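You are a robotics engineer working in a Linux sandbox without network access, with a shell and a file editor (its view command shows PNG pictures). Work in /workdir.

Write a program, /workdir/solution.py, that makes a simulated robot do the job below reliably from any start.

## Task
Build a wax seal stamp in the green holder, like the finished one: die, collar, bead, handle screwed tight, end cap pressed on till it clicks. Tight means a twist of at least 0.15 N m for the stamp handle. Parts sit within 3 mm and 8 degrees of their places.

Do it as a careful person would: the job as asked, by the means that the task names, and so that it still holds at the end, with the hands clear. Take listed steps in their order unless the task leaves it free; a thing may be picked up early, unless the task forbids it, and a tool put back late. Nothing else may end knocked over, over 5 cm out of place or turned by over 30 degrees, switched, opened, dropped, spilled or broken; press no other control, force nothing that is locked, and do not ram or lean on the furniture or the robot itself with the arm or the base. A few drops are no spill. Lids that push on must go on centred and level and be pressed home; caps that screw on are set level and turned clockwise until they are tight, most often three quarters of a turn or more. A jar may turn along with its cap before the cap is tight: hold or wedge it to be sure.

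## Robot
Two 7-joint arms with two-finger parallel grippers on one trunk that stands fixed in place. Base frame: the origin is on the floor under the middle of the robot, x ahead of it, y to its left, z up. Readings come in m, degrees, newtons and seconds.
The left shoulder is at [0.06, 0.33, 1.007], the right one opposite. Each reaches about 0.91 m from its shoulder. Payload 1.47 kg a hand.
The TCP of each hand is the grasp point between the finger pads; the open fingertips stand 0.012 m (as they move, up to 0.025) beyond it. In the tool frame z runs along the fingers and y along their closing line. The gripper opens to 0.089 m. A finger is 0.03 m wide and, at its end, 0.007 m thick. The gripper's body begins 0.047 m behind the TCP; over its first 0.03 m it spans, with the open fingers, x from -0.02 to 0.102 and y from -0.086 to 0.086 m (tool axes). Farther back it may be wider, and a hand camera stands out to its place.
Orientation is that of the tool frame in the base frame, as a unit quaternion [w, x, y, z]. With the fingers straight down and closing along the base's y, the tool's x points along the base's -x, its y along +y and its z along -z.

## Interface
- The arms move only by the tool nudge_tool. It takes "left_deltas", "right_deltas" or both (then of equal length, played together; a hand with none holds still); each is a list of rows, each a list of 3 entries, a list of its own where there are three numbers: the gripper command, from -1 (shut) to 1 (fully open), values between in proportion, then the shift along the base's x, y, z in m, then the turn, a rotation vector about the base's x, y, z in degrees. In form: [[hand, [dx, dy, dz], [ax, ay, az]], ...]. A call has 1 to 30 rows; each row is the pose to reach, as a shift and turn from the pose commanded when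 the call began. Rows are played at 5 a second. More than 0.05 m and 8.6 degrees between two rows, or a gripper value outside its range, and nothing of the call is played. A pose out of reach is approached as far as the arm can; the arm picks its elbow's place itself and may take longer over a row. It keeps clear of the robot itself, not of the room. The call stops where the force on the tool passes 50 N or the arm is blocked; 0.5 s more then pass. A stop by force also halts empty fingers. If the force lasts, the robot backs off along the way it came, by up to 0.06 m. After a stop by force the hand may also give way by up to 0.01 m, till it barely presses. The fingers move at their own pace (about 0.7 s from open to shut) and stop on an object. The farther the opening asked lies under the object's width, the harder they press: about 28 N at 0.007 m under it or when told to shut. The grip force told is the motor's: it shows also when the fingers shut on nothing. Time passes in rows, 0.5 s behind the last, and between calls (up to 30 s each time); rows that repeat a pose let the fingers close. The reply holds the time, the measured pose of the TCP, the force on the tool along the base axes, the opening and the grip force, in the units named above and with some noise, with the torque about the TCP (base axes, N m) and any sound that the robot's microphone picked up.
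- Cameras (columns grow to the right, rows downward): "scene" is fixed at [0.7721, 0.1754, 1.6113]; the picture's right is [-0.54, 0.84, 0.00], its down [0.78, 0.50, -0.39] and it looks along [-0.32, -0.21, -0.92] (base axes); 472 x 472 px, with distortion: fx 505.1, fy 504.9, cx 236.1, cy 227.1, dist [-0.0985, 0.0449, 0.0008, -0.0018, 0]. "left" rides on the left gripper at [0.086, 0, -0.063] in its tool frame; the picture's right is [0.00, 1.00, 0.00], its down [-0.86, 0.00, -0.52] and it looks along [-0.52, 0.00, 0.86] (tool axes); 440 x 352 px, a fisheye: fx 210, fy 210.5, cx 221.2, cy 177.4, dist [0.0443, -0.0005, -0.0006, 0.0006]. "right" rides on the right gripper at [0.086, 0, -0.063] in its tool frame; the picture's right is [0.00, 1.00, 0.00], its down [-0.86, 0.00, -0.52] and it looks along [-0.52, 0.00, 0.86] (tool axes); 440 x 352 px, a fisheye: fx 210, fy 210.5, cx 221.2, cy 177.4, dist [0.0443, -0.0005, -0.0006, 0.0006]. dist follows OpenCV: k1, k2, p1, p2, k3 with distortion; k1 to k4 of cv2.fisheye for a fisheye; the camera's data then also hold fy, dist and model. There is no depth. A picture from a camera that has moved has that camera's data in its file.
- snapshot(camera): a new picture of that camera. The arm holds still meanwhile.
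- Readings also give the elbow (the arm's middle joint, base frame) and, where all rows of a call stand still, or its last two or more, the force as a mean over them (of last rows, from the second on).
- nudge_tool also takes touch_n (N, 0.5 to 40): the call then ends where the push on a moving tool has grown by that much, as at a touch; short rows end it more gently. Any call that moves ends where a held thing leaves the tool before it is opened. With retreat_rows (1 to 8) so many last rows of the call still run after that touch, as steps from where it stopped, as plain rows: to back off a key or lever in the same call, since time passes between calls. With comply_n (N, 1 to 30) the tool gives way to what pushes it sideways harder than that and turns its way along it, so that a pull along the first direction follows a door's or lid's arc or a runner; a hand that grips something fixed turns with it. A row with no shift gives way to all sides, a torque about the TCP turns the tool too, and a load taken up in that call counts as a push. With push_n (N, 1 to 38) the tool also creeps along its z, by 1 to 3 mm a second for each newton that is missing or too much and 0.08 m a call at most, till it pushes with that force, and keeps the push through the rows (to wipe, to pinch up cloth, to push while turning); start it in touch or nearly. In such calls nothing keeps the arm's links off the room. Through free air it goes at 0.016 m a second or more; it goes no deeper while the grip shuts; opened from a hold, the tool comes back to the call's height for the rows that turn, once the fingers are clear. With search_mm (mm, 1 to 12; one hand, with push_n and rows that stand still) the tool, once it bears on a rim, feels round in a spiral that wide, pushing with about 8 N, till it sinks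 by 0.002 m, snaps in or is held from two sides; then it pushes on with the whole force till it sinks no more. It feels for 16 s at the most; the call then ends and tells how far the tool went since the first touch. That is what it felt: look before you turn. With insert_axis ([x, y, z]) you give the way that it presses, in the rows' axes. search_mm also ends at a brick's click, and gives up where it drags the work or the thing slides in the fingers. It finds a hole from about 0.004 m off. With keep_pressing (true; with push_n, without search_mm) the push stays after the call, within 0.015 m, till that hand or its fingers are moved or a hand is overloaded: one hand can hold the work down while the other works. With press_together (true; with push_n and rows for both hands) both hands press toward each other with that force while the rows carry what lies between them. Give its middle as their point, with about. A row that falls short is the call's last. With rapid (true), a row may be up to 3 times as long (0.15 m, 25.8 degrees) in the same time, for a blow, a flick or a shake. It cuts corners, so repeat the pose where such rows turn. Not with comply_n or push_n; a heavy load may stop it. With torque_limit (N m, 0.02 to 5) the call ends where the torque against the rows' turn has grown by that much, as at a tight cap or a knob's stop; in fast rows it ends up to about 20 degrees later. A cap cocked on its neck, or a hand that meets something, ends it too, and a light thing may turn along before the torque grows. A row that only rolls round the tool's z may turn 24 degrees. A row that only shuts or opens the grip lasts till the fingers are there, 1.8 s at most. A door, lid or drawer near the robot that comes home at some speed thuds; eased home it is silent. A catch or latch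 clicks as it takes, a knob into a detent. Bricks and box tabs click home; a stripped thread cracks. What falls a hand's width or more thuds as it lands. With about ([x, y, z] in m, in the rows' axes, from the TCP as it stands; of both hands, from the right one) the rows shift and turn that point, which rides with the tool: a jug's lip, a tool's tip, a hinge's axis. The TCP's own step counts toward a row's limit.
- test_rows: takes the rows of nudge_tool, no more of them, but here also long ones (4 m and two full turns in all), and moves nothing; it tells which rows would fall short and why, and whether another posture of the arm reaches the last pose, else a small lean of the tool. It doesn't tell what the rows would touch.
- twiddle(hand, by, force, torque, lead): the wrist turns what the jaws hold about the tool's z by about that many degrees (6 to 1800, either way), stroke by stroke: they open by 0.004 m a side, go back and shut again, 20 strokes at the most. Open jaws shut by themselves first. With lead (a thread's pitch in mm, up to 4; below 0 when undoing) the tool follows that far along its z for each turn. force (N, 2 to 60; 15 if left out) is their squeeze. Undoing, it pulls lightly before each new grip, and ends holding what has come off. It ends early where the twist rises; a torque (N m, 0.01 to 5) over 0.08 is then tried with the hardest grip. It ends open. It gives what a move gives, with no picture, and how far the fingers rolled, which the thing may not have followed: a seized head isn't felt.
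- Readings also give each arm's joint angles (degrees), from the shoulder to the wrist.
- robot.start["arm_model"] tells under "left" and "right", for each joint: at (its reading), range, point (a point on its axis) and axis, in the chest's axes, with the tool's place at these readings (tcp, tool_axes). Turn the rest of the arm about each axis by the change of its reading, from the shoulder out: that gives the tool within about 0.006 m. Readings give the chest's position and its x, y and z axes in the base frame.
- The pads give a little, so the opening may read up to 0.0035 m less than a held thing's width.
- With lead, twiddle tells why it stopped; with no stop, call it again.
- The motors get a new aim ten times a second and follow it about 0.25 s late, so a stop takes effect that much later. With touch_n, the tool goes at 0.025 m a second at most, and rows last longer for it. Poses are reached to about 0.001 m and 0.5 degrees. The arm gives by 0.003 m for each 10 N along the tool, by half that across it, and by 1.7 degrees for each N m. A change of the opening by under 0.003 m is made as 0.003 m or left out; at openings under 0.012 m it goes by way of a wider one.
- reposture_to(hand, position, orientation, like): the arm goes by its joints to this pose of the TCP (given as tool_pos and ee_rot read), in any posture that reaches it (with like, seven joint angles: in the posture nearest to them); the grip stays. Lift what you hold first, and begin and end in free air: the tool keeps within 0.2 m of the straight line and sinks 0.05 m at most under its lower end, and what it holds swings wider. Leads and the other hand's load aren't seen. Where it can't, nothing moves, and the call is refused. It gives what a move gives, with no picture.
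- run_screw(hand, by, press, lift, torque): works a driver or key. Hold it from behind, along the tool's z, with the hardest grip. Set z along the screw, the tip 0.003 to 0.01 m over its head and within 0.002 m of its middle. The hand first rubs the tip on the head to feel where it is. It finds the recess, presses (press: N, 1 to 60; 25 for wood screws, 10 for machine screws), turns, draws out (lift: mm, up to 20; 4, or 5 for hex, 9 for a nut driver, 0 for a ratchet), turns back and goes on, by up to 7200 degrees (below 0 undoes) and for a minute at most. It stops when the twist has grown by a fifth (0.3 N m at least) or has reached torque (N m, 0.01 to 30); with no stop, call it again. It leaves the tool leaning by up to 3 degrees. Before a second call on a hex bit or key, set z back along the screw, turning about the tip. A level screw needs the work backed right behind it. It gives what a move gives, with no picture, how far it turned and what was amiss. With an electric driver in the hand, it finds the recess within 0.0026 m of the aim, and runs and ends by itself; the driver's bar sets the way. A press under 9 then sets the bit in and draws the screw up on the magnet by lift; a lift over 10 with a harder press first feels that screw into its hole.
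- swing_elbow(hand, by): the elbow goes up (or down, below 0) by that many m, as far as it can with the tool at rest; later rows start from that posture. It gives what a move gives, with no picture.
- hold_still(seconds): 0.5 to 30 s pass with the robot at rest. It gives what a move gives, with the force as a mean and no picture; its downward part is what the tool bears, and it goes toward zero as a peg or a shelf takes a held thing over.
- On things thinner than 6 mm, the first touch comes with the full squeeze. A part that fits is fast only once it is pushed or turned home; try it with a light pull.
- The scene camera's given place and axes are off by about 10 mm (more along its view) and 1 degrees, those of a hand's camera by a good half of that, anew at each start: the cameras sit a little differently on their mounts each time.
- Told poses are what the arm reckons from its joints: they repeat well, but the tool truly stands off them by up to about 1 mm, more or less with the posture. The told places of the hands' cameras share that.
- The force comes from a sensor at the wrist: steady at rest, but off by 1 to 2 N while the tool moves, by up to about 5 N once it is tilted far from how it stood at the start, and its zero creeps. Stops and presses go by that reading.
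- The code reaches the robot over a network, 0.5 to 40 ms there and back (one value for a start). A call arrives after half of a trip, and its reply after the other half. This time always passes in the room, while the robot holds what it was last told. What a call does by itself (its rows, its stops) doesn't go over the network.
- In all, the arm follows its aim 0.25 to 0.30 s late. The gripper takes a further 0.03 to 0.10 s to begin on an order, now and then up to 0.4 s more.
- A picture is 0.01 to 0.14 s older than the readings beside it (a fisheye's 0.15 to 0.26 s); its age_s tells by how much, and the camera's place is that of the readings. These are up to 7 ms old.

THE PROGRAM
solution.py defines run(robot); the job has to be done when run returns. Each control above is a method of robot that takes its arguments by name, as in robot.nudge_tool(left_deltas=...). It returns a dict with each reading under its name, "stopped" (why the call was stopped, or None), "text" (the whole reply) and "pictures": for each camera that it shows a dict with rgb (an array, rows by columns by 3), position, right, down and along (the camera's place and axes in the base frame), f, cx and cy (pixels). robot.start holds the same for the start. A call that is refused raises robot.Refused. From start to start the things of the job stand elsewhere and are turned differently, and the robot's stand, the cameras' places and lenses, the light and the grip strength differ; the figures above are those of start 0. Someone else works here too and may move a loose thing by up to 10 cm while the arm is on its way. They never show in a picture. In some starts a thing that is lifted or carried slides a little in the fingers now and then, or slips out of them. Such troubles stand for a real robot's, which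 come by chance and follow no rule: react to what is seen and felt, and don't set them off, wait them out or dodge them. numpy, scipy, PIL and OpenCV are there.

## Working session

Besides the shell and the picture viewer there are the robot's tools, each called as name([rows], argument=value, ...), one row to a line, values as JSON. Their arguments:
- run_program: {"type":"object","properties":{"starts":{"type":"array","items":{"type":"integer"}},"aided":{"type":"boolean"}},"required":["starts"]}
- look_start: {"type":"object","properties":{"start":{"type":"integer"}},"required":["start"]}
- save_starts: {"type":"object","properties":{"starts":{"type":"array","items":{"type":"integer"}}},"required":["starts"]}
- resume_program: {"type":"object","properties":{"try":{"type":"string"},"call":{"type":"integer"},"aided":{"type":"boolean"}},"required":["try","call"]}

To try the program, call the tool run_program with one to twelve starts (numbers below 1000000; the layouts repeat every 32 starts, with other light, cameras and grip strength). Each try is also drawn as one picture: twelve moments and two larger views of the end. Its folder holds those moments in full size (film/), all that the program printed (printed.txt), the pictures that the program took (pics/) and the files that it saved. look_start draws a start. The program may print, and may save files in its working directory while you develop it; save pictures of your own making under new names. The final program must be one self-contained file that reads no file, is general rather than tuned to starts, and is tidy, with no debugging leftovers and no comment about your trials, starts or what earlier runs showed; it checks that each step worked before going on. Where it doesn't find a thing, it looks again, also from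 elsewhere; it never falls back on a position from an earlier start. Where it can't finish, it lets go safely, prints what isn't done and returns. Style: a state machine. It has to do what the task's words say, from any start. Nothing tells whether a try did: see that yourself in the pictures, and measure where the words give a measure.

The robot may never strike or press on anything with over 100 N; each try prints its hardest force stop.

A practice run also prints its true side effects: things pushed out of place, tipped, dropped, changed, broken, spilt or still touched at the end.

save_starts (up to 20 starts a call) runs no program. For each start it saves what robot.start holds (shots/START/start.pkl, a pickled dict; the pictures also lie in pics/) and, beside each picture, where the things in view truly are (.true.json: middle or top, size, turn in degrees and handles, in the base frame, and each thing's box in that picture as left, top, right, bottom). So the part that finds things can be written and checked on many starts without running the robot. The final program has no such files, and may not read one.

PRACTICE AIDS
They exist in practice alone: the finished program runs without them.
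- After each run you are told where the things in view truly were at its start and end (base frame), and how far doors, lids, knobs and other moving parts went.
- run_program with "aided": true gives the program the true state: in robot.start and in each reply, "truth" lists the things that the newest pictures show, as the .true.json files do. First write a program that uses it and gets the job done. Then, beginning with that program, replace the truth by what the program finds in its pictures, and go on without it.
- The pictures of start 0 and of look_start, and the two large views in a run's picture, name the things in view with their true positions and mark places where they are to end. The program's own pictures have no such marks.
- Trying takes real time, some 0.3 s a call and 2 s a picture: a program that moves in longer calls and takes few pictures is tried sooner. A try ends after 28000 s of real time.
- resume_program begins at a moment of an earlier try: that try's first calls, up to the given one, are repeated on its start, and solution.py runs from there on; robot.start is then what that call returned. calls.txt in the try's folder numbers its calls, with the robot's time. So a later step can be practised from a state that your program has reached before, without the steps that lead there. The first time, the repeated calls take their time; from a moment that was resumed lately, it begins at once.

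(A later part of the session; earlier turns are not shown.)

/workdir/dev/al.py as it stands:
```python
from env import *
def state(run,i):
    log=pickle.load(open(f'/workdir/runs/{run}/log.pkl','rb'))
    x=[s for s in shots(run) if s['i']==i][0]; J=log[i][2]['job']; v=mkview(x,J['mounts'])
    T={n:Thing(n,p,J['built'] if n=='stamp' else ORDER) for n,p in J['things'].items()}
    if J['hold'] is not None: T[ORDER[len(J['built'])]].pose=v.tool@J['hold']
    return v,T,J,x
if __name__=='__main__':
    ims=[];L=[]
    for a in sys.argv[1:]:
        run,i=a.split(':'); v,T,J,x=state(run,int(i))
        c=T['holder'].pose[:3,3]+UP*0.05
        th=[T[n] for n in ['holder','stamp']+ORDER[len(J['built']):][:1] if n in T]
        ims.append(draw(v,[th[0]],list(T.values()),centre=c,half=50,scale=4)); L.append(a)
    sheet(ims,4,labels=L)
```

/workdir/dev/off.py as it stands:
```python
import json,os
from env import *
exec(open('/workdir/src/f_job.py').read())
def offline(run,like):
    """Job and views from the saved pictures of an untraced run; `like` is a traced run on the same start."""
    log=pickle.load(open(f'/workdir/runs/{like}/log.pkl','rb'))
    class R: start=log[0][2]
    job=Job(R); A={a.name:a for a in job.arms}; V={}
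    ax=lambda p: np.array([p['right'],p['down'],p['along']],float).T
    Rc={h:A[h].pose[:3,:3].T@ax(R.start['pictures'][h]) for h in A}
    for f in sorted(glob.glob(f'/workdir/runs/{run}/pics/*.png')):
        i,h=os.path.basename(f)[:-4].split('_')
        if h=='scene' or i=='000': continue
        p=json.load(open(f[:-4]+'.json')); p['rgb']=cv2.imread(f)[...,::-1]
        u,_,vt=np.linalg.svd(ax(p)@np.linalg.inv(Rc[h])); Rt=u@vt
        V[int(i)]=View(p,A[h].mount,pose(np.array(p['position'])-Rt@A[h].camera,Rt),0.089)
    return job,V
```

```bash
cd /workdir; cat src/e_plan.py
```

```text
# ---------------------------------------------------------------- planning

# For each part, in mm: the height on its axis where the pads take it, its width there, and how far
# the fingertips may reach past that point.
HOLDS = {"die": (36, 7.4, 13), "collar": (6.5, 20.5, 6), "bead": (6.8, 25.6, 6), "handle": (44.5, 31.6, 16.5),
         "cap": (6.2, 26.3, 6)}
LYING_DIE_HOLD, INVERTED_CAP_HOLD = (6.3, 24.2, 6), (1.5, 26.3, 6)
# Further holds by which a lying or leaning part can be moved to where there is more room.
SPARE_HOLDS = {"die": [(28, 7.4, 5), (42, 7.4, 5)], "handle": [(10, 21.2, 10), (44.5, 31.6, 7)]}
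# The height above the table at which each part first meets the work, and at which it comes to rest.
ENTRY = {"die": 26.8 * MM, "collar": 71 * MM, "bead": 71 * MM, "handle": 71 * MM, "cap": 118 * MM}
REST = dict(SEAT, handle=65 * MM, cap=113.3 * MM)
# The clearance before a grasp and on the way; the die needs more, as its smooth stem may slide in the fingers.
HOVER, HEADROOM, DIE_SAG = 35 * MM, 11 * MM, 9 * MM
# How far above and behind its entry a part is held for the camera to see the work.
VIEW_GAP, VIEW_BACK = 18 * MM, 10 * MM
HEADINGS = np.arange(-135, 136, 15)

# `place` is the tool pose at which the part is let go; `aim` is "mount", "stand" or "lay".
Plan = namedtuple("Plan", "arm grasp place aim")


def obstacle_points(things):
    """Points on the things, with all the room beneath them filled in."""
    points = [apply(t.pose, t.points) for t in things]
    points += [p - UP * drop for t, p in zip(things, points) if t.height > 0.05 for drop in (0.02, 0.04)]
    return np.vstack(points + [np.zeros((1, 3))])


def box_distance(points, T, low, high):
    """How near the points come to boxes that are given in the frame T."""
    local = apply(inverse(T), points)[:, None]
    return np.linalg.norm(np.maximum(low - local, local - high).clip(0), axis=-1).min()


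def lowest(T, low, high):
    """The height of the lowest corner of boxes that are given in the frame T."""
    return T[2, 3] + np.minimum(low * T[2, :3], high * T[2, :3]).sum(-1).min()


def lift_over(points, T, low, high):
    """How far boxes, given in the frame T, must rise to pass over the table and the points."""
    local = apply(inverse(T), points)[:, None]
    a, b = (low - HEADROOM - local) / (T[2, :3] + 1e-9), (high + HEADROOM - local) / (T[2, :3] + 1e-9)
    enter, leave = np.minimum(a, b).max(-1), np.maximum(a, b).min(-1)
    return np.max(-enter[enter < leave], initial=TABLE + HEADROOM - lowest(T, low, high))


def strain(arm, T, opening, obstacles):
    """How awkward a tool pose is for an arm; infinite if it is out of reach or would touch something."""
    slack = arm.slack(T)
    twist = abs(arm.angles(T)[0] - arm.outward(T[:3, 3]))
    if slack < 0.5 * MM or twist > 140:
        return np.inf
    low, high = gripper_boxes(opening)
    if lowest(T, low[4:], high[4:]) < TABLE + 8 * MM:
        return np.inf
    room = box_distance(obstacles, T, low, high)
    if room < 3 * MM:
        return np.inf
    return (twist / 100) ** 2 + 2 * ramp(-slack, -0.03, 0) ** 2 + 6 * ramp(-room, -0.022, 0) ** 2


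class Grasp(namedtuple("Grasp", "heading tilt lean aside flat height width past")):
    """A way to take a thing: the hand's angles, and where on the pads and on the thing it is held.

    A flat grasp can move a lying thing, but can't raise it.
    """

    @property
    def opening(self):
        return self.width + 16 * MM

    def pose(self, thing):
        """The tool pose that takes the thing with the fingertips just clear of its support, or None."""
        R = turn(np.radians(self.lean) * thing.pose[:3, 2]) @ hand_rotation(self.heading, self.tilt)
        T = pose(apply(thing.pose, UP * self.height) - R @ [self.aside, 0, fingertip(self.width) - self.past], R)
        low, high = np.hstack([gripper_boxes(w)[:, :4] for w in (self.width, self.opening)])
        support = apply(thing.pose, thing.points)[:, 2].min()
        back = max(0.0, support + 1.5 * MM - lowest(T, low, high)) / -R[2, 2]
        return shifted(T, -R[:, 2] * back) if self.past - back > 2 * MM else None


def hold_on(thing):
    hold = LYING_DIE_HOLD if thing.name == "die" and thing.lying else HOLDS[thing.name]
    return np.array(INVERTED_CAP_HOLD if thing.inverted else hold) * MM


def grasps(thing, arm):
    """All the ways to take a thing, as (cost, grasp)."""
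    axis, slants = bearing(thing.pose[:3, 2]), range(-45, 46, 5)
    if thing.lying:
        holds = [(False, hold_on(thing))] + [(True, np.array(hold) * MM) for hold in SPARE_HOLDS.get(thing.name, [])]
        ways = [(flat + abs(lean) / 8 + (t / 40) ** 2, axis + h, t, lean, flat, hold)
                for flat, hold in holds for h in (0, 180) for t in slants for lean in (0, -10, 10, -20, 20)]
        ways += [(1.5 + (t / 40) ** 2, axis + h, t, 0, True, (thing.height / 2, thing.height, 13 * MM))
                 for h in (-90, 90) for t in slants if abs(thing.pose[2, 2]) < 0.3]
    else:
        ways = [(t / 12 + (t / 20) ** 2, arm.outward(thing.middle) + h, t, 0, False, hold_on(thing))
                for h in HEADINGS for t in ((0, 8, 15, 20, 25, 30) if thing.upright else (-22, 0, 15, 30))]
    for cost, heading, tilt, lean, flat, hold in ways:
        squat = hold[0] < 7 * MM
        aside = -np.clip(0.42 * tilt + (0 if thing.upright else 6), -11, 11) * MM if squat else 0.0
        yield cost, Grasp(heading, tilt, lean, aside, flat, *hold)
        for edge in (-11 * MM, 11 * MM) if (squat or flat) and not lean else ():
            yield cost + 2, Grasp(heading, tilt, lean, edge, flat, *hold)


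def slant(hold):
    """The tilt of the tool at which a thing, held at the pose `hold` in the tool frame, is upright."""
    return np.degrees(np.arctan2(hold[0, 2], -hold[2, 2]))


def placing_pose(hold, foot, heading, tilt=None):
    """The tool pose that brings a held thing's foot to `foot`, upright unless a tilt is given."""
    R = hand_rotation(heading, slant(hold) if tilt is None else tilt)
    return pose(foot - R @ hold[:3, 3], R)


def square_heading(hold, holder, heading):
    """The heading nearest to the given one at which the held die lines up with the pocket."""
    die = placing_pose(hold, UP, heading) @ hold
    return heading + wrap(bearing(holder.pose[:3, 0]) - bearing(die[:3, 0]), 90)


class Planner:
    """Plans how one part is taken and where it goes: onto the stamp if it can, else a step toward that."""

    def __init__(self, job, thing):
        self.job, self.thing, self.holder = job, thing, job.things["holder"]
        self.all = obstacle_points(job.others(thing.name))
        self.loose = obstacle_points([t for t in job.others(thing.name) if t.name not in ("holder", "stamp")])
        self.known, self.free = {}, []

    def strain(self, arm, grasp, T, obstacles, lift=HOVER):
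        """The strain of a pose that is reached from `lift` above."""
        key = (arm.name, grasp.width, T.round(3).tobytes())
            clear = arm.slack(shifted(T, UP * lift)) > 0.5 * MM
            self.known[key] = strain(arm, T, grasp.opening, obstacles) if clear else np.inf

    def picks(self):
        """The grasps that can be made, as (cost, arm, grasp, hold), the best first."""
        found, underside = [], apply(self.thing.pose, self.thing.points)[:, 2].min()
        around = self.all[self.all[:, 2] > underside + MM]
        for arm in self.job.arms:
            for cost, grasp in grasps(self.thing, arm):
                T = grasp.pose(self.thing)
                if T is not None:
                    cost += 3 * sum(np.less(gap(T, failed), (0.012, 20)).all() for failed in self.job.failed_grasps)
                    found.append((cost + self.strain(arm, grasp, T, around), arm, grasp, inverse(T) @ self.thing.pose))
        return sorted((f for f in found if f[0] < np.inf), key=lambda f: f[0])

    def spots(self, shoulder=None):
        """Free places on the way to the holder, well in from the edge and in reach of a shoulder, as (cost, place)."""
        places, room = self.job.table.bare
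        free = np.linalg.norm(places[:, None, :2] - self.all[:, :2], axis=-1).min(1)
        reach = 0 * free if shoulder is None else np.linalg.norm((places - shoulder)[:, :2], axis=1)
        way = sum(np.linalg.norm(places - t.middle, axis=1) for t in (self.thing, self.holder))
        cost = (4 * ramp(-room, -0.1, -0.035) ** 2 + 4 * ramp(-free, -0.08, -0.03) ** 2 + 2 * ramp(reach, 0.67, 0.7)
                + 14 * way)
        chosen = []
        for i in np.argsort(cost):
            if free[i] > 0.035 and reach[i] < 0.7 and all(np.linalg.norm(places[i] - p) > 0.045 for _, p in chosen):
                chosen.append((cost[i], places[i]))
        return chosen[:14]

    def mount(self, arm, grasp, hold):
        """Tool poses that put the thing on the stamp, each with its cost."""
        name = self.thing.name
        if name != self.job.due or not self.thing.upright or (name == "handle" and grasp.tilt):
            return
        foot = self.holder.pose[:3, 3] + UP * REST[name]
        headings = arm.outward(foot) + HEADINGS
        if name == "die":
            headings = {round(square_heading(hold, self.holder, h), 1) for h in headings}
        for heading in headings:
            T = placing_pose(hold, foot, heading)
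            yield self.strain(arm, grasp, T, self.loose, ENTRY[name] + VIEW_GAP - REST[name]), T

    def stand(self, arm, grasp, hold):
        """Tool poses that stand the thing up; a squat one is let go leaning, and drops onto its foot."""
        wanted, tall = slant(hold), self.thing.name == "handle"
        tilt = np.clip(wanted, -50, 62) if tall else np.clip(wanted, -30, 52)
        if grasp.flat or abs(wanted - tilt) > (0 if tall else 40):
            return
        for cost, T in self.on_table(arm, grasp, hold, tilt):
            yield cost + (tilt / 40) ** 2, T

    def lay(self, arm, grasp, hold):
        """Tool poses that lay the thing on its side, placed and turned so that it can be stood up from there."""
        if self.thing.upright:
            return
        laid, tilt = Thing(self.thing.name), grasp.tilt + (84 if self.thing.inverted and grasp.tilt < 0 else 0)
        for cost, T in self.on_table(arm, grasp, hold, tilt):
            laid.pose = T @ hold
            yield cost + self.prospect(laid), T

    def prospect(self, laid):
        """The strain of the grasp with which a laid thing would then be raised."""
        if laid.inverted:
            return 20
        axis, tilts = bearing(laid.pose[:3, 2]), (-25, 35) if laid.name == "handle" else (0, 25)
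        ways = [Grasp(axis + flip, tilt, 0, 0, False, *hold_on(laid)) for flip, tilt in zip((0, 180), tilts)]
        poses = [(grasp, grasp.pose(laid)) for grasp in ways]
        strains = [self.strain(arm, grasp, T, self.all) for grasp, T in poses if T is not None for arm in self.job.arms]
        return min(strains, default=np.inf)

    def on_table(self, arm, grasp, hold, tilt):
        """Tool poses at which the held thing, or else a fingertip, meets the table at a free place."""
        for cost, place in self.free:
            for heading in arm.outward(place) + HEADINGS[1::2]:
                T = placing_pose(hold @ pose(UP * self.thing.height / 2), place, heading, tilt)
                low = min(apply(T @ hold, self.thing.points)[:, 2].min(), lowest(T, *gripper_boxes(grasp.width)[:, :4]))
                T = shifted(T, UP * (TABLE - low))
                if self.strain(arm, grasp, T, self.all) < np.inf:
                    yield cost + self.strain(arm, grasp, T, self.all), T

    def plans(self):
        """Plans, the best first."""
        picks = self.picks()
        for aim in (self.mount, self.stand, self.lay):
            self.free = self.spots(self.job.builder.shoulder if aim == self.stand else None)
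            plans, usable = [], 0
            for cost, arm, grasp, hold in picks:
                options = sorted((o for o in aim(arm, grasp, hold) if o[0] < np.inf), key=lambda o: o[0])
                plans += [(cost + more, Plan(arm, grasp, place, aim.__name__)) for more, place in options[:3]]
                usable += bool(options)
                if usable >= (60 if aim == self.mount else 14):
                    break
            yield from (plan for _, plan in sorted(plans, key=lambda p: p[0])[:14])

    def carry_way(self, arm, grasp, hold, start, goal):
        """A short, low way for the hand and its load that keeps off other things and off the table's edge."""
        hand, sag = gripper_boxes(grasp.opening), UP * DIE_SAG * (self.thing.name == "die" and self.thing.upright)
        load = self.thing.points.min(0, keepdims=True) - sag, self.thing.points.max(0, keepdims=True)
        a, b, ends = arm.angles(start), arm.angles(goal), np.array([start[:3, 3], goal[:3, 3]])
        slack = min(0.008, arm.slack(shifted(start, UP * 0.02)), arm.slack(goal)) - 1e-4
        across, obstacles, ways = np.cross(unit(ends[1] - ends[0]), UP), self.all[::2], []
        count = int(max(np.linalg.norm(ends[1] - ends[0]) / 0.012, np.abs(b - a).max() / 6)) + 3
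        for bulge in (0, -0.04, 0.04, -0.08, 0.08, -0.13, 0.13):
            way = []
            for s in np.linspace(0, 1, count):
                place = ends[0] + s * (ends[1] - ends[0]) + across * bulge * np.sin(np.pi * s)
                place[2] = ends[:, 2].min()
                T = arm.within_reach(pose(place, hand_rotation(*(a + s * (b - a)))), slack)
                way.append(shifted(T, UP * max(lift_over(obstacles, T, *hand), lift_over(obstacles, T @ hold, *load))))
            heights = np.array([T[2, 3] for T in way])
            heights[[0, -1]] = np.maximum(heights[[0, -1]], ends[:, 2] + [HEADROOM, 0])
            heights = ndimage.maximum_filter(heights, 3, mode="nearest")
            heights = (heights - 0.02 * np.abs(np.arange(count) - np.arange(count)[:, None])).max(1)
            way = [arm.within_reach(shifted(T, UP * (z - T[2, 3])), slack) for T, z in zip(way, heights)] + [goal]
            trail = np.array([apply(T @ hold, UP * self.thing.height / 2) for T in [start] + way])
            room = self.job.table.read(self.job.table.room, trail[1:])
            danger = (trail[1:, 2] - TABLE + 0.02) * (1 + 4 * ramp(-room, -0.1, 0))
            ways.append((danger @ np.linalg.norm(np.diff(trail, axis=0), axis=1), way))
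        return min(ways, key=lambda w: w[0])[1]
```

```bash
cd /workdir; cat src/f_job.py
```

```text
# ---------------------------------------------------------------- the job

# Survey views of the left arm, as the camera's place with heading and tilt; the right arm's are mirrored.
SURVEY = [(0.63, 0.20, 1.04, 0, 15), (0.66, 0.22, 1.03, 80, 15), (0.74, 0.12, 1.01, -10, 0),
          (0.63, 0.02, 1.04, -80, 15), (0.56, 0.08, 1.05, -20, 40)]
SEARCH_ORDER = ["holder", "sample", "bead", "handle", "die", "cap", "collar"]
# The likeness from which a thing counts as seen.
SEEN, HOLDER_SEEN, HOLD_SEEN = 0.4, 0.6, 0.15
# The least turn that brings the handle to the end of its thread, and the twists (N m) it is screwed to.
THREAD_TURN, SNUG, TIGHT = 1100, 0.07, (0.25, 0.19)
# How often a state may come round for one part.
PATIENCE = 12


class Job:
    """The state machine: each state is a method that does one step and returns the next state."""

    def __init__(self, robot):
        self.robot = robot
        readings = dict(robot.start)
        self.arms = [Arm(robot, readings, "left", 1), Arm(robot, readings, "right", -1)]
        self.things, self.built, self.lost, self.misses, self.failed_grasps = {}, [], [], [], []
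        self.table = self.plan = self.hold = self.taken = self.reversed = None
        self.handled, self.slid, self.turned, self.fastened = ORDER[0], 0.0, 0.0, False
        self.visits = Counter()

    def run(self):
        state = self.prepare
        while state:
            self.visits[state, len(self.built)] += 1
            if max(self.visits.values()) > PATIENCE and state not in (self.put_back, self.carry, self.set_down):
                state = self.give_up
            try:
                state = state()
            except (Trouble, ValueError, self.robot.Refused) as trouble:
                print("Trouble:", trouble)
                state = self.recover if state != self.give_up else None
        left = ORDER[len(self.built):]
        print("Not done: " + ", ".join(left) if left else "The stamp is built.")

    # ------------------------------------------------------------ helpers

    @property
    def due(self):
        """The name of the part that is built in next."""
        return ORDER[len(self.built)]

    @property
    def part(self):
        return self.things[self.handled]

    @property
    def builder(self):
        return self.nearest(self.things["holder"].middle)

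    @property
    def foot(self):
        """The height of the held part's foot above the table."""
        return (self.arm.pose @ self.hold)[2, 3] - TABLE

    def tries(self, state):
        return self.visits[state, len(self.built)]

    def nearest(self, place):
        return min(self.arms, key=lambda arm: np.linalg.norm(arm.shoulder - place) - 0.001 * (arm is self.arm))

    def others(self, name=None):
        """The things whose places are known, but for the named one."""
        return [t for t in self.things.values() if t.name != name and t.name not in self.lost]

    def use(self, arm):
        """Hands the work to an arm; the other one gets out of its way."""
        if arm is not self.arm:
            self.arm.go_home()
        self.arm = arm

    def view_pose(self, eye, heading, tilt):
        R = hand_rotation(heading, tilt)
        return self.arm.within_reach(pose(eye - R @ CAMERA, R), 0.01)

    def view_from(self, T):
        self.arm.opening = FULL_OPENING
        self.arm.follow(self.arm.route(T))
        return self.arm.look()

    def sweep(self, shift):
        """Views of the whole table, from both hands in turn."""
        views = []
        for arm in sorted(self.arms, key=lambda arm: arm is not self.arm):
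            self.use(arm)
            views += [self.view_from(self.view_pose(np.array([x + shift, y * arm.side, z]), heading * arm.side, tilt))
                      for x, y, z, heading, tilt in SURVEY]
        return views

    def circle(self, place, heights, offset, turns):
        """Views of a place from several sides, each from the lowest height that keeps the hand clear."""
        self.use(self.nearest(place))
        obstacles, views = obstacle_points(self.things.values()), []
        for heading in self.arm.outward(place) + np.array(turns):
            for height in heights:
                T = self.view_pose(place * [1, 1, 0] + euler(heading) @ [offset, 0, TABLE + height], heading, 10)
                if box_distance(obstacles, T, *gripper_boxes(FULL_OPENING)) > 0.025:
                    break
            views.append(self.view_from(T))
        return views

    def locate(self, name, views, region, least=0.0):
        """Takes the best match in a region of the table for the thing's pose, if it is good enough."""
        others = [t for t in self.others(name) if (name, t.name) != ("holder", "stamp")]
        fallen = name in ORDER and name in self.things
        found = [f for f in find(name, views, self.table, others, region, fallen) if f[0] > least]
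        if found:
            self.things[name] = max(found, key=lambda f: f[0] - self.doubt(f[1]))[1]
            self.restack()
        return bool(found)

    def doubt(self, thing):
        """What speaks against a match: far from the holder, amid clutter, sought there in vain, or tipped over."""
        away = np.linalg.norm(thing.middle - self.things.get("holder", thing).middle)
        misses = sum(name == thing.name and np.linalg.norm(thing.middle - place) < 0.015 for name, place in self.misses)
        clutter = self.table.read(self.table.clutter, thing.middle[None])[0]
        tipped = thing.lying and thing.name not in self.things
        return 0.5 * away + 0.4 * clutter + 0.15 * min(misses, 2) + 0.1 * tipped

    def on_seat(self, views):
        """Whether the views show the next part on the stamp's axis; if so, it is no longer lost."""
        name, base = self.due, self.things.get("stamp", self.things["holder"]).pose
        height = SEAT[name] if self.fastened else REST[name]
        part = Thing(name, pose(base[:3, 3] * [1, 1, 0] + UP * (TABLE + height), base[:3, :3]))
        fit({part: freedom(0.7 * MM, 2)}, views, self.others(name), (3, 2))
        score = covering(part, views) - 0.15 if name == "collar" else likeness(part, views, self.others(name))[0]
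        if score > SEEN:
            self.things[name] = part
            self.lost.remove(name)
        return score > SEEN

    def restack(self):
        """Makes the stamp of the parts built so far, in the middle of the holder."""
        if self.built:
            self.things["stamp"] = Thing("stamp", shifted(self.things["holder"].pose, UP * SEAT["die"]), self.built)

    def see_hold(self, view):
        """Measures how far the part has slid down in the fingers, or else sideways; tells whether it hangs straight."""
        part = self.part
        part.pose = before = view.tool @ self.hold
        closing = view.tool[:3, 1]
        fit({part: np.c_[np.r_[closing * MM, 0, 0, 0], freedom(0, 3, 2 * MM)[:, 1:]]}, [view], (), (5, 4, 3, 2))
        self.slid = before[2, 3] - part.pose[2, 3]
        part.pose = shifted(part.pose, UP * self.slid)
        if self.slid < 1.5 * MM:
            part.pose, self.slid = before, 0.0
            fit({part: freedom(MM, 3)}, [view], (), (3, 2, 2))
        self.hold = inverse(view.tool) @ part.pose
        part.pose = shifted(part.pose, -UP * self.slid)
        return not likeness(part, [view])[0] < HOLD_SEEN

    def see_work(self, views):
        """Measures where the holder and the stamp in it stand; tells whether they are there at all."""
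        holder, things = self.things["holder"], self.others()
        before = holder.pose
        fit({holder: freedom(0.01, 10)}, views, things, (9, 6, 4, 3, 2))
        if not likeness(holder, views, things)[0] > HOLDER_SEEN:
            holder.pose = before
            return False
        if self.built:
            self.restack()
            stamp, things = self.things["stamp"], self.others()
            fit({stamp: freedom(MM, 2)}, views, things, (4, 3, 2, 2))
        return True

    def feasible(self, planner, plan):
        """Whether the arm can make all the moves of a plan, from where it is or else from its parking place."""
        self.use(plan.arm)
        arm, T = self.arm, plan.grasp.pose(self.part)
        onward = [T] + planner.carry_way(arm, plan.grasp, inverse(T) @ self.part.pose, T, self.above_place(plan))[::3]
        for _ in range(1 if arm.parked else 2):
            if arm.can_follow(arm.route(shifted(T, UP * HOVER)) + onward + [self.above_place(plan), plan.place]):
                return True
            arm.go_home()
        return False

    def above_place(self, plan):
        """Where a carry ends: over the table, or where the camera sees past the part onto the work."""
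        if plan.aim != "mount":
            return shifted(plan.place, UP * 0.015)
        name = self.part.name
        back = euler(hand_angles(plan.place)[0])[:, 0] * -VIEW_BACK
        return shifted(plan.place, back + UP * (ENTRY[name] + VIEW_GAP - REST[name]))

    def seat_pose(self, height):
        """The tool pose that holds the part in line with the work, its foot at `height` above the table."""
        heading, holder = hand_angles(self.arm.commanded)[0], self.things["holder"]
        if self.part.name == "die":
            heading = square_heading(self.hold, holder, heading)
        axis = self.things.get("stamp", holder).pose[:3, 3] * [1, 1, 0]
        return placing_pose(self.hold, axis + UP * (TABLE + height), heading)

    def holding(self):
        return self.hold is not None and abs(self.arm.width - self.plan.grasp.width) < 3.5 * MM

    def can_put_back(self):
        return self.holding() and self.plan.place is not self.taken

    def let_go(self):
        """Opens the fingers and draws them back along their own length, then up."""
        arm = self.arm
        self.hold = None
        arm.grip(max(arm.opening, arm.width + 0.014))
        T = arm.commanded
        back = shifted(T, -T[:3, 2] * 0.035 if abs(hand_angles(T)[1]) > 32 else UP * 0.02)
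        arm.follow([back, arm.within_reach(shifted(back, UP * 0.025), 0.002)], step=0.01)

    def missing(self, name):
        """Notes that a thing isn't where it was thought to be. Returns the state that deals with it."""
        if name not in self.lost:
            self.lost.append(name)
            self.misses.append((name, self.things[name].middle))
        return self.search if self.hold is None else self.put_back

    def dropped(self):
        """Notes that the held part has fallen. Returns the state that deals with it."""
        print("The", self.part.name, "left the fingers.")
        self.part.pose = shifted(self.part.pose, (self.arm.pose[:3, 3] - self.part.middle) * [1, 1, 0])
        self.let_go()
        return self.missing(self.part.name)

    # ------------------------------------------------------------ states

    def prepare(self):
        """Brings both arms into an easy posture."""
        for arm in self.arms:
            arm.reposture()
        return self.survey

    def survey(self):
        """Looks over the table with both hands, finds all things anew and corrects the cameras' mounts."""
        views = self.sweep(0.02 * (self.tries(self.survey) % 3 - 1))
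        doubtful, self.lost = self.lost, [name for name in SEARCH_ORDER if name not in self.built]
        self.table, mounts = Table(views), [arm.mount for arm in self.arms]
        for name in list(self.lost):
            if self.locate(name, views, self.table.usable):
                self.lost.remove(name)
            if "holder" in self.lost:
                return self.survey
            if name in ("holder", "handle"):
                calibrate(self.others(), views, mounts, (14, 10, 6, 4) if name == "holder" else (5, 3, 2))
                self.table = Table(views)
        for mount in mounts:
            calibrate([copy(t) for t in self.others()], [v for v in views if v.mount is mount], [mount], (4, 3, 2, 2))
        calibrate(self.others(), views, [], (3, 2))
        self.lost = list(dict.fromkeys(doubtful + self.lost))
        if "sample" in self.lost and self.tries(self.survey) >= 3:
            self.lost.remove("sample")
        return self.search if self.lost else self.choose

    def search(self):
        """Looks for a lost thing from above where it was last."""
        name = self.lost[0]
        if name not in self.things or self.tries(self.search) % 4 == 0:
            return self.survey
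        place = self.things[name].middle
        views = self.circle(place, [0.25], 0.06, (-50, 0, 50))
        if name == self.due and gap(pose(place), self.things["holder"].pose)[0] < 0.15:
            if self.see_work(views) and self.on_seat(views):
                return self.record
        return self.inspect if self.locate(name, views, self.table.around(place, 0.15)) else self.survey

    def inspect(self):
        """Looks closely at a thing that was just found or put down, to see how it and its neighbours lie."""
        name = self.lost[0]
        place = self.things[name].middle
        views = self.circle(place, np.arange(0.16, 0.27, 0.02), 0.06, (-60, 0, 60))
        if self.locate(name, views, self.table.around(place, 0.06)):
            self.lost.remove(name)
        else:
            self.misses.append((name, place))
        for other in self.others(name):
            if other.name in ORDER and np.linalg.norm(other.middle - place) < 0.08:
                self.locate(other.name, views, self.table.around(other.middle, 0.04), least=0.5)
        return self.search if self.lost else self.choose

    def choose(self):
        """Picks the best plan for the next part; if there is none, for clearing away a part that is in its way."""
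        place = self.things[self.due].middle
        distances = {t.name: np.linalg.norm(t.middle - place) for t in self.things.values() if t.name in ORDER}
        for self.handled in sorted((name for name in distances if distances[name] < 0.07), key=distances.get):
            planner = Planner(self, self.part)
            for plan in planner.plans():
                if self.feasible(planner, plan):
                    self.plan = plan
                    return self.approach
        self.handled = self.due
        raise Trouble("no way to take the " + self.due)

    def approach(self):
        """Hovers over the part and looks whether it is still there."""
        arm, part, grasp = self.arm, self.part, self.plan.grasp
        arm.opening = grasp.opening
        arm.go(arm.route(shifted(grasp.pose(part), UP * HOVER)))
        view, before = arm.look(), part.pose
        if not track(part, view, self.others(part.name)) > SEEN:
            part.pose = before
            return self.missing(part.name)
        if part.name == "cap" and part is not self.reversed and reversed_cap(part, view):
            part.pose, self.reversed = part.pose @ pose(UP * part.height, euler(0, 180)), part
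            return self.choose
        if part.lying:
            # One view along its axis shows how far it has rolled, but not how near it is.
            across = unit(np.cross(before[:3, 2], UP))
            part.pose = shifted(before, across * (across @ (part.pose - before)[:3, 3]))
        distance, angle = gap(part.pose, before)
        return self.choose if distance > 5 * MM or (part.square and angle > 6) else self.grasp

    def grasp(self):
        """Takes the part, and checks by the opening that it is between the fingers."""
        arm, part, grasp = self.arm, self.part, self.plan.grasp
        T = grasp.pose(part)
        arm.go([shifted(T, UP * (HOVER - 5 * MM))])
        for force in (4, 6):
            arm.feel(T, force, step=4 * MM)
            if (arm.pose - T)[2, 3] < 1.5 * MM:
                arm.grip(grasp.width - 0.009)
                hold = inverse(arm.pose) @ part.pose
                self.hold, self.taken = shifted(hold, -apply(hold, UP * grasp.height) * [0, 1, 0]), T
                break
        if not self.holding():
            self.failed_grasps.append(T)
            self.let_go()
            return self.missing(part.name)
        return self.screw if part.name == "handle" and part.upright and self.foot > SEAT["bead"] else self.carry

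    def carry(self):
        """Takes the part to just above its place."""
        arm, plan = self.arm, self.plan
        way = Planner(self, self.part).carry_way(arm, plan.grasp, self.hold, arm.commanded, self.above_place(plan))
        reply = arm.follow(way[:-1:2] + way[-2:], step=0.036)
        if not self.holding():
            return self.dropped()
        if reply["stopped"]:
            raise Trouble(reply["stopped"])
        return self.align if plan.aim == "mount" else self.set_down

    def set_down(self):
        """Puts the part on the table, where the next grasp can take it."""
        arm, part = self.arm, self.part
        arm.feel(shifted(self.plan.place, -UP * 0.006), 2)
        part.pose = arm.pose @ self.hold
        self.let_go()
        self.lost.insert(0, part.name)
        return self.inspect

    def put_back(self):
        """Returns the held part to where it was taken."""
        self.plan = self.plan._replace(place=self.taken, aim="lay")
        return self.carry

    def align(self):
        """Sees the held part and the work in one picture, so that the camera's errors cancel."""
        view = self.arm.look()
        if not self.see_hold(view) and self.tries(self.put_back) < 2:
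            return self.put_back
        if not self.see_work([view]):
            return self.missing("holder")
        self.plan = self.plan._replace(place=self.seat_pose(REST[self.part.name]))
        distance, angle = gap(self.arm.pose, self.above_place(self.plan))
        if distance > 4 * MM or angle > 4:
            self.arm.go([self.above_place(self.plan)])
            return self.align
        return self.insert

    def insert(self):
        """Lowers the part; where it lands on the rim, feels for the way in."""
        arm, name = self.arm, self.part.name
        entry, rest = self.seat_pose(ENTRY[name]), self.seat_pose(REST[name])
        arm.go([shifted(entry, UP * VIEW_GAP)])
        arm.sounds = ""
        arm.feel(shifted(rest, -UP * 4 * MM), 8, step=1.5 * MM)
        askew = self.foot - self.slid > ENTRY[name] + 5 * MM
        if self.holding() and not askew and self.foot > 0.7 * REST[name] + 0.3 * ENTRY[name]:
            arm.follow([arm.commanded], rest=2, push_n=8, search_mm=3, insert_axis=[0, 0, -1])
        if not self.holding():
            return self.dropped()
        if self.foot - self.slid > (REST[name] + ENTRY[name]) / 2:
            arm.follow([shifted(arm.commanded, UP * 0.012), self.above_place(self.plan)], step=0.01)
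            return self.align if self.tries(self.insert) % 2 and not askew else self.put_back
        return {"handle": self.screw, "cap": self.press}.get(name, self.release)

    def screw(self):
        """Runs the handle down its thread till the twist rises."""
        self.hold = None
        for _ in range(4):
            degrees, snug = self.arm.twiddle(540, SNUG)
            self.turned += degrees
            if snug:
                return self.tighten
        return self.release

    def tighten(self):
        """Tightens the handle; less hard, yet still well over what is asked, if the fingers slip on it."""
        for degrees, torque in zip((36, 12), TIGHT):
            degrees, tight = self.arm.twiddle(degrees, torque)
            self.turned += degrees
            if tight:
                self.fastened = self.turned > THREAD_TURN or self.tries(self.back_off) > 0
                return self.release if self.fastened else self.back_off
        return self.release

    def back_off(self):
        """Undoes a handle that has bound before the end of its thread, so that it can be started anew."""
        degrees, _ = self.arm.twiddle(-(self.turned + 180), 2 * TIGHT[0])
        self.turned = max(0.0, self.turned + degrees)
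        return self.release

    def press(self):
        """Pushes the cap down, harder step by step, till it clicks."""
        arm = self.arm
        for _ in range(6):
            if "snap" not in arm.sounds and arm.force[2] < 30:
                arm.feel(shifted(arm.commanded, -UP * 5 * MM), 10)
        arm.follow([shifted(arm.commanded, UP * (arm.pose - arm.commanded)[2, 3])], step=MM)
        return self.release

    def push_home(self):
        """Sets the shut fingertips on a cap that lies loose on the handle."""
        self.use(self.builder)
        arm, top = self.arm, self.part.middle + UP * (self.part.height / 2 + fingertip(0))
        T = pose(top, hand_rotation(arm.outward(top)))
        arm.opening = 0.0
        arm.go(arm.route(shifted(T, UP * 0.015)))
        arm.feel(shifted(T, -UP * 0.005), 4)
        return self.press

    def release(self):
        """Lets go of the mounted part and looks whether it sits in its place."""
        part = self.part
        part.pose = shifted(self.things["holder"].pose, UP * REST[part.name])
        self.arm.opening = self.plan.grasp.opening
        self.let_go()
        self.fastened |= part.name == "cap" and "snap" in self.arm.sounds
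        views = [self.arm.look()]
        self.lost.append(part.name)
        return self.record if self.see_work(views) and self.on_seat(views) else self.search

    def record(self):
        """Counts a part on its seat as built, once it is fastened."""
        name = self.handled = self.due
        if name in ("handle", "cap") and not self.fastened:
            return self.choose if name == "handle" else self.push_home
        self.built.append(self.things.pop(name).name)
        self.fastened = False
        self.restack()
        return self.park if self.built == ORDER else self.choose

    def recover(self):
        """After a move that failed: puts back what is held, parks the arm and looks again."""
        if self.can_put_back():
            return self.put_back
        self.park()
        if self.built != ORDER:
            return self.missing(self.handled) if self.handled in self.things else self.survey

    def give_up(self):
        """Puts back what is held and parks the arm."""
        return self.put_back if self.can_put_back() else self.park()

    def park(self):
        """Lets go, after lowering what is still held, and takes the hand out of the way."""
        if self.holding():
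            self.arm.feel(shifted(self.arm.commanded, -UP * (self.foot + 0.005)), 2, step=4 * MM)
        self.let_go()
        self.arm.go_home()


def run(robot):
    Job(robot).run()
```

```bash
cd /workdir/dev; cat cl.py | head -40; python3 cl.py 042_start7 104 116; python3 cl.py 042_start7 50 60; cat q7.py
```

```text
import pickle,sys,numpy as np
log=pickle.load(open(f'/workdir/runs/{sys.argv[1]}/log.pkl','rb'))
for i in range(int(sys.argv[2]),int(sys.argv[3])+1):
    n,kw,r=log[i]
    h='left' if 'left_deltas' in kw or kw.get('hand')=='left' or kw.get('camera')=='left' else 'right'
    rows=kw.get(h+'_deltas')
    s=f"{i} {n} {h} "+(f"rows {len(rows)} last {np.round(rows[-1][0],2)} {np.round(np.array(rows[-1][1])*1e3,1)} {np.round(rows[-1][2],1)} " if rows else '')+str({k:v for k,v in kw.items() if 'deltas' not in k and k not in('hand','camera')})
    if h+'_tool_pos' in r: s+=f" -> t{r['clock']:.1f} pos {r[h+'_tool_pos']} F {r[h+'_force']} w {r[h+'_grip_width']} {r.get('stopped') or ''} {r.get('heard') or ''}"
    print(s[:330])
104 snapshot left {}
105 test_rows left rows 13 last 1.0 [-23.8  15.5 -55.2] [ 17.  -40.5 -57.1] {}
106 nudge_tool left rows 25 last -0.1 [-14.9  13.9 -13.8] [-10.1  24.2 -59.2] {} -> t325.1 pos [0.7012, 0.248, 0.8287] F [-0.1, -0.1, 0.1] w 0.0404  
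107 snapshot left {}
108 nudge_tool left rows 4 last -0.1 [-0.1 -0.3 -5.1] [0. 0. 0.] {} -> t326.6 pos [0.7015, 0.2478, 0.8239] F [-0.1, -0.2, 0.3] w 0.0404  
109 nudge_tool left rows 9 last -0.1 [  0.   0. -30.] [0. 0. 0.] {'touch_n': 4} -> t328.9 pos [0.7011, 0.2479, 0.7932] F [0.1, -0.1, 0.2] w 0.0404  
110 nudge_tool left rows 3 last -0.66 [0. 0. 0.] [0. 0. 0.] {} -> t330.3 pos [0.7011, 0.2479, 0.7933] F [0.2, -0.1, 0.6] w 0.0252  
111 nudge_tool left rows 22 last -0.66 [-8.9  1.8  8.6] [ -8.5 -66.5   0.2] {} -> t335.5 pos [0.6926, 0.2499, 0.8024] F [0.6, -0.1, -1.3] w 0.0252  
112 nudge_tool left rows 23 last -0.66 [  0.   0. -21.] [0. 0. 0.] {'touch_n': 2} -> t338.5 pos [0.6928, 0.2499, 0.7939] F [0.8, 0.0, 0.2] w 0.0252 stopped in row 12 (left hand): the force on the tool changed by as much as was asked; the commanded pose now lies on the row's line, as far along as the tool got 
113 nudge_tool left rows 3 last -0.12 [0. 0. 0.] [0. 0. 0.] {} -> t339.9 pos [0.6928, 0.2499, 0.7939] F [0.6, 0.0, -0.1] w 0.0391  
114 nudge_tool left rows 11 last -0.12 [-27.4   3.5  46.5] [0. 0. 0.] {} -> t342.6 pos [0.665, 0.254, 0.8404] F [0.8, -0.2, -0.7] w 0.0391  
115 nudge_tool left rows 25 last 1.0 [54.4  5.   2.1] [ 26.5  35.  -57.2] {} -> t348.9 pos [0.7194, 0.2584, 0.8425] F [0.2, -0.2, 0.2] w 0.0888  
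116 snapshot left {}
50 test_rows left rows 13 last 1.0 [-13.6  67.8 -13.4] [  0.1   2.2 -80.2] {}
51 nudge_tool left rows 30 last -0.47 [10.1  9.5 -0.4] [   0.6    2.2 -105. ] {} -> t159.7 pos [0.7378, 0.0657, 0.8424] F [0.1, 0.2, -0.2] w 0.0236  
52 snapshot left {}
53 nudge_tool left rows 4 last -0.47 [-0.2  0.6 -4.8] [0. 0. 0.] {} -> t161.2 pos [0.7379, 0.0664, 0.8378] F [0.2, 0.3, -0.1] w 0.0236  
54 nudge_tool left rows 9 last -0.47 [  0.   0. -30.] [0. 0. 0.] {'touch_n': 4} -> t163.6 pos [0.7376, 0.067, 0.808] F [0.3, 0.2, 0.1] w 0.0236  
55 nudge_tool left rows 3 last -1.0 [0. 0. 0.] [0. 0. 0.] {} -> t164.9 pos [0.7376, 0.0667, 0.8085] F [0.2, -0.3, 0.9] w 0.0076  
56 test_rows left rows 4 last -1.0 [-25.4  30.8   1.4] [-50.4 -21.9  -0.2] {}
57 nudge_tool left rows 23 last -1.0 [-25.4  30.8   1.4] [-50.4 -21.9  -0.2] {} -> t167.4 pos [0.7287, 0.0713, 0.9346] F [0.2, 0.3, -0.4] w 0.0 stopped in row 7 (left hand): the held thing left the tool; the commanded pose is now the measured one 
58 nudge_tool left rows 3 last -0.69 [0. 0. 0.] [0. 0. 0.] {} -> t168.8 pos [0.7289, 0.0716, 0.9347] F [0.3, 0.3, -0.2] w 0.0139  
59 nudge_tool left rows 9 last -0.69 [ 0.  0. 45.] [0. 0. 0.] {} -> t171.1 pos [0.7291, 0.0711, 0.9795] F [0.2, 0.0, -0.3] w 0.0139  
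60 nudge_tool left rows 8 last 1.0 [ -4.4  13.  -46.7] [ 3.5  1.2 -4.7] {} -> t173.9 pos [0.7246, 0.0844, 0.9332] F [0.1, 0.1, 0.2] w 0.0888  
from off import *
from al import state,draw
def jobat(run,idx):
    log=pickle.load(open(f'/workdir/runs/{run}/log.pkl','rb'))
    class R: start=log[0][2]
    job=Job(R); S=shots(run); J=log[idx[-1]][2]['job']
    for a in job.arms: a.mount[:]=J['mounts'][a.name]
    M={a.name:a.mount for a in job.arms}
    job.table=Table([mkview(x,M) for x in S[:10]]); job.built=J['built']
    job.things={n:Thing(n,p,J['built'] if n=='stamp' else ORDER) for n,p in J['things'].items()}
    X=[x for x in S if x['i'] in idx]; job.handled=J['handled']
    return job,[mkview(x,M) for x in X],X[-1]['truth']
def trial(run,idx,name=None,radius=0.06,plan=True):
    job,V,T=jobat(run,idx); name=name or job.handled; job.lost=[name]; t=T[name]; c=np.array(t['centre'])
    t0=time.time(); r=find(name,V,job.table,job.others(name),job.table.around(c,radius),True)
    r.sort(key=lambda f:-f[0]); print(run,idx,name,'true tilt',t['tilt'],'%.1fs'%(time.time()-t0),[('%.2f'%s,np.round((h.middle-c)*1e3).tolist(),int(np.degrees(np.arccos(np.clip(h.pose[2,2],-1,1))))) for s,h in r[:3]])
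    if r and plan:
        job.things[name]=r[0][1]; job.lost=[]; t0=time.time(); P=Planner(job,r[0][1]); pk=P.picks(); print('  picks',len(pk),'%.1fs'%(time.time()-t0))
        for k,p in zip(range(3),P.plans()): print('  ',p.arm.name,p.aim,np.round(p.grasp[:3]),np.round(np.array(p.grasp[3:])*1e3,1),'%.1fs'%(time.time()-t0))
    return [draw(v,[h for s,h in r[:1]],job.others(name),centre=c,half=40,scale=4) for v in V]
if __name__=='__main__':
    ims=[]
    for a in sys.argv[1:]:
        run,idx=a.split(':'); ims+=trial(run,eval(idx))
    sheet(ims,3)
```

```bash
cd /workdir; cat src/d_arm.py; cat src/a_geo.py
```

```text
# ---------------------------------------------------------------- arms

FULL_OPENING = 0.089
ARM_LENGTH, WRIST_BEHIND, WRIST_ASIDE = 0.649, 0.247, 0.076
EASY_POSTURE = [0, -20, 0, 125, 0, 75, 0]
CAMERA, CAMERA_AXIS = np.array([[0.086, 0, -0.063], [-0.52, 0, 0.86]])
CRUISE = TABLE + 0.175
THREAD_PITCH = 1.25


class Trouble(Exception):
    """A step didn't go as it was meant to."""


class Arm:
    """One arm with its gripper and camera. `readings` is shared by both arms."""

    def __init__(self, robot, readings, name, side):
        self.robot, self.readings, self.name, self.side = robot, readings, name, side
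        self.shoulder = np.add(readings["chest position"], readings["arm_model"][name]["point"][0])
        self.home = pose([0.40, 0.42 * side, 1.03], hand_rotation(0))
        self.mount, self.offset = np.zeros(6), np.zeros(3)
        self.opening, self.commanded, self.sounds = FULL_OPENING, self.pose, ""
        told = apply(inverse(self.pose), np.array(readings["pictures"][name]["position"]))
        self.camera = told if np.linalg.norm(told - CAMERA) > 2 * MM else CAMERA
        self.mount[2] = (CAMERA - self.camera) @ CAMERA_AXIS

    @property
    def pose(self):
        """The measured tool pose, shifted to agree with the told place of the camera."""
        w, x, y, z = self.readings[self.name + "_ee_rot"]
        return pose(self.offset + self.readings[self.name + "_tool_pos"], Rotation.from_quat([x, y, z, w]).as_matrix())

    @property
    def width(self):
        return self.readings[self.name + "_grip_width"]

    @property
    def force(self):
        return np.array(self.readings[self.name + "_force"])

    def call(self, control, goal=None, **arguments):
        """Runs a control that moves the arm, and keeps track of the pose that is then commanded."""
        reply = getattr(self.robot, control)(**arguments)
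        self.readings.update(reply)
        self.sounds += reply.get("heard") or ""
        arrived = goal is not None and not reply["stopped"] and np.less(gap(self.pose, goal), (2 * MM, 1)).all()
        self.commanded = goal if arrived else self.pose
        return reply

    def look(self):
        """Takes a picture with the hand's camera."""
        picture = self.robot.snapshot(camera=self.name)["pictures"][self.name]
        change = picture["position"] - apply(self.pose, self.camera)
        self.offset, self.commanded = self.offset + change, shifted(self.commanded, change)
        return View(picture, self.mount, self.pose, self.width)

    def slack(self, T):
        """How much farther the arm could stretch at this tool pose."""
        x, y, z = apply(inverse(T), self.shoulder) + UP * WRIST_BEHIND
        return ARM_LENGTH - np.hypot(np.hypot(x, y) - WRIST_ASIDE, z)

    def within_reach(self, T, slack):
        """The pose, drawn in toward the shoulder till the arm has that much slack."""
        inward = unit((self.shoulder - T[:3, 3]) * [1, 1, 0])
        for _ in range(150):
            if self.slack(T) >= slack:
                break
            T = shifted(T, inward * 2 * MM)
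        return T

    def outward(self, point):
        """The heading from the shoulder to a point."""
        return bearing(point - self.shoulder)

    def angles(self, T):
        """Heading, tilt and lean, the heading counted so that it never passes the shoulder's side."""
        angles, outward = hand_angles(T), self.outward(T[:3, 3])
        angles[0] = outward + wrap(angles[0] - outward)
        return angles

    def route(self, goal):
        """Poses that lead up, over everything and down to the goal, drawn in where out of reach."""
        start = self.commanded
        a, b = self.angles(start), self.angles(goal)
        way = []
        for s in np.linspace(0, 1, int(np.abs(b - a).max() / 30) + 2):
            T = pose(start[:3, 3] * (1 - s) + goal[:3, 3] * s, hand_rotation(*(a + s * (b - a))))
            T[2, 3] = max(T[2, 3], CRUISE)
            way.append(self.within_reach(T, min(0.008, self.slack(start), self.slack(goal)) - 1e-4))
        return way + [goal]

    def rows(self, poses):
        """The poses as the rows that nudge_tool takes."""
        start, rows, before = self.commanded, [], np.zeros(3)
        for T in poses:
            vector = Rotation.from_matrix(T[:3, :3] @ start[:3, :3].T).as_rotvec(degrees=True)
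            before = min(vector, vector - 360 * unit(vector), key=lambda v: np.linalg.norm(v - before))
            rows.append([2 * self.opening / FULL_OPENING - 1, (T[:3, 3] - start[:3, 3]).tolist(), before.tolist()])
        return {self.name + "_deltas": rows}

    def can_follow(self, way):
        return "would fall short" not in self.robot.test_rows(**self.rows(way))["text"]

    def follow(self, way, step=0.03, rest=3, **guard):
        """Moves through the poses. Returns the last reply, whose "stopped" tells why it ended early."""
        poses, here, heading = [], self.commanded, np.zeros(3)
        for T in way:
            course = T[:3, 3] - here[:3, 3]
            if poses and unit(course) @ heading < 0.7:
                poses.append(here)
            poses += between(here, T, step)
            here, heading = T, unit(course)
        poses += [here] * rest
        while poses:
            count = len(poses) if len(poses) <= 30 else min(30, len(poses) - rest - 1)
            if np.any(np.greater(gap(self.commanded, poses[0]), (0.045, 8.4))):
                raise Trouble("the %s arm fell short of its way" % self.name)
            reply = self.call("nudge_tool", poses[count - 1], **self.rows(poses[:count]), **guard)
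            poses = [] if reply["stopped"] else poses[count:]
        return reply

    def go(self, way, step=0.03):
        """Moves through free air and checks that the hand has arrived."""
        reply = self.follow(way, step)
        distance, angle = gap(self.pose, way[-1])
        if reply["stopped"] or distance > 0.004 or angle > 2:
            raise Trouble(reply["stopped"] or "the %s arm fell short" % self.name)

    def feel(self, T, force, step=MM):
        """Moves toward the pose till the tool meets `force`. Returns the reply."""
        course = unit((T - self.commanded)[:3, 3])
        reply = self.follow([T], step, rest=1, touch_n=force)
        if "row's line" in (reply["stopped"] or ""):
            self.commanded = shifted(T, course * (course @ (self.pose - T)[:3, 3]))
        return reply

    def grip(self, opening):
        self.opening = float(np.clip(opening, 0, FULL_OPENING))
        self.follow([self.commanded], rest=2)

    def twiddle(self, degrees, torque):
        """Turns the handle on its thread. Returns how far, and whether the twist rose to `torque`."""
        reply = self.call("twiddle", hand=self.name, by=degrees, force=15, torque=torque,
                          lead=float(np.copysign(THREAD_PITCH, degrees)))
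        self.opening = self.width
        return reply["fingers rolled"], "twist" in (reply["stopped"] or "")

    @property
    def parked(self):
        return gap(self.pose, self.home)[0] < 0.01

    def go_home(self):
        """Parks the arm at its own side, in an easy posture."""
        if not self.parked:
            way = self.route(self.home)
            self.follow(way if self.can_follow(way) else [way[0], self.within_reach(shifted(way[0], UP * 0.1), 0.008)])
        if not self.parked or np.abs(np.subtract(self.readings[self.name + "_joint angles"], EASY_POSTURE)).max() > 50:
            self.reposture()

    def reposture(self):
        x, y, z, w = Rotation.from_matrix(self.home[:3, :3]).as_quat()
        self.call("reposture_to", hand=self.name, position=self.home[:3, 3].tolist(),
                  orientation=[w, x, y, z], like=EASY_POSTURE)
"""Builds a wax seal stamp in the green holder: die, collar, bead, handle and end cap.

The hand cameras find each thing by fitting the outline of its shape to their pictures. A planner picks
the arm, the grasp and a low way to the holder. A state machine (Job) takes the parts one by one and
checks each step by sight and touch. Lengths are in m and angles in degrees, unless noted.
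"""
from collections import Counter, namedtuple
from copy import copy

import cv2
import numpy as np
from scipy import ndimage
from scipy.spatial.transform import Rotation

MM = 0.001
UP = np.array([0.0, 0.0, 1.0])
TABLE = 0.76


# ---------------------------------------------------------------- geometry

def unit(v):
    return v / (np.linalg.norm(v, axis=-1, keepdims=True) + 1e-12)


def wrap(degrees, period=360.0):
    return (degrees + period / 2) % period - period / 2


def turn(rotvec):
    return Rotation.from_rotvec(rotvec).as_matrix()


def pose(position, rotation=None):
    T = np.eye(4)
    T[:3, 3] = position
    if rotation is not None:
        T[:3, :3] = rotation
    return T


def inverse(T):
    return pose(-T[:3, 3] @ T[:3, :3], T[:3, :3].T)


def apply(T, points):
    return points @ T[:3, :3].T + T[:3, 3]


def shifted(T, shift):
    return pose(T[:3, 3] + shift, T[:3, :3])


def euler(yaw, pitch=0.0, roll=0.0):
    return Rotation.from_euler("ZYX", [yaw, pitch, roll], degrees=True).as_matrix()


def hand_rotation(heading, tilt=0.0, lean=0.0):
    """Fingers down, camera toward `heading`; `tilt` swings them toward the camera, `lean` sideways."""
    return euler(heading, -tilt, 180.0 + lean)


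def hand_angles(T):
    """Heading, tilt and lean of a tool pose."""
    yaw, pitch, roll = Rotation.from_matrix(T[:3, :3]).as_euler("ZYX", degrees=True)
    return np.array([yaw, -pitch, wrap(roll - 180.0)])


def bearing(v):
    """The direction of a vector as seen from above."""
    return np.degrees(np.arctan2(v[1], v[0]))


def gap(a, b):
    """Distance and angle between two poses."""
    angle = Rotation.from_matrix(a[:3, :3] @ b[:3, :3].T).magnitude()
    return np.linalg.norm(a[:3, 3] - b[:3, 3]), np.degrees(angle)


def between(a, b, step):
    """Even steps from pose a to pose b, each at most `step` and 7 degrees; a itself is left out."""
    distance, angle = gap(a, b)
    count = int(max(distance / step, angle / 7)) + 1
    swing = Rotation.from_matrix(b[:3, :3] @ a[:3, :3].T).as_rotvec()
    shares = np.arange(1, count + 1) / count
    return [pose(a[:3, 3] * (1 - s) + b[:3, 3] * s, turn(swing * s) @ a[:3, :3]) for s in shares]
```

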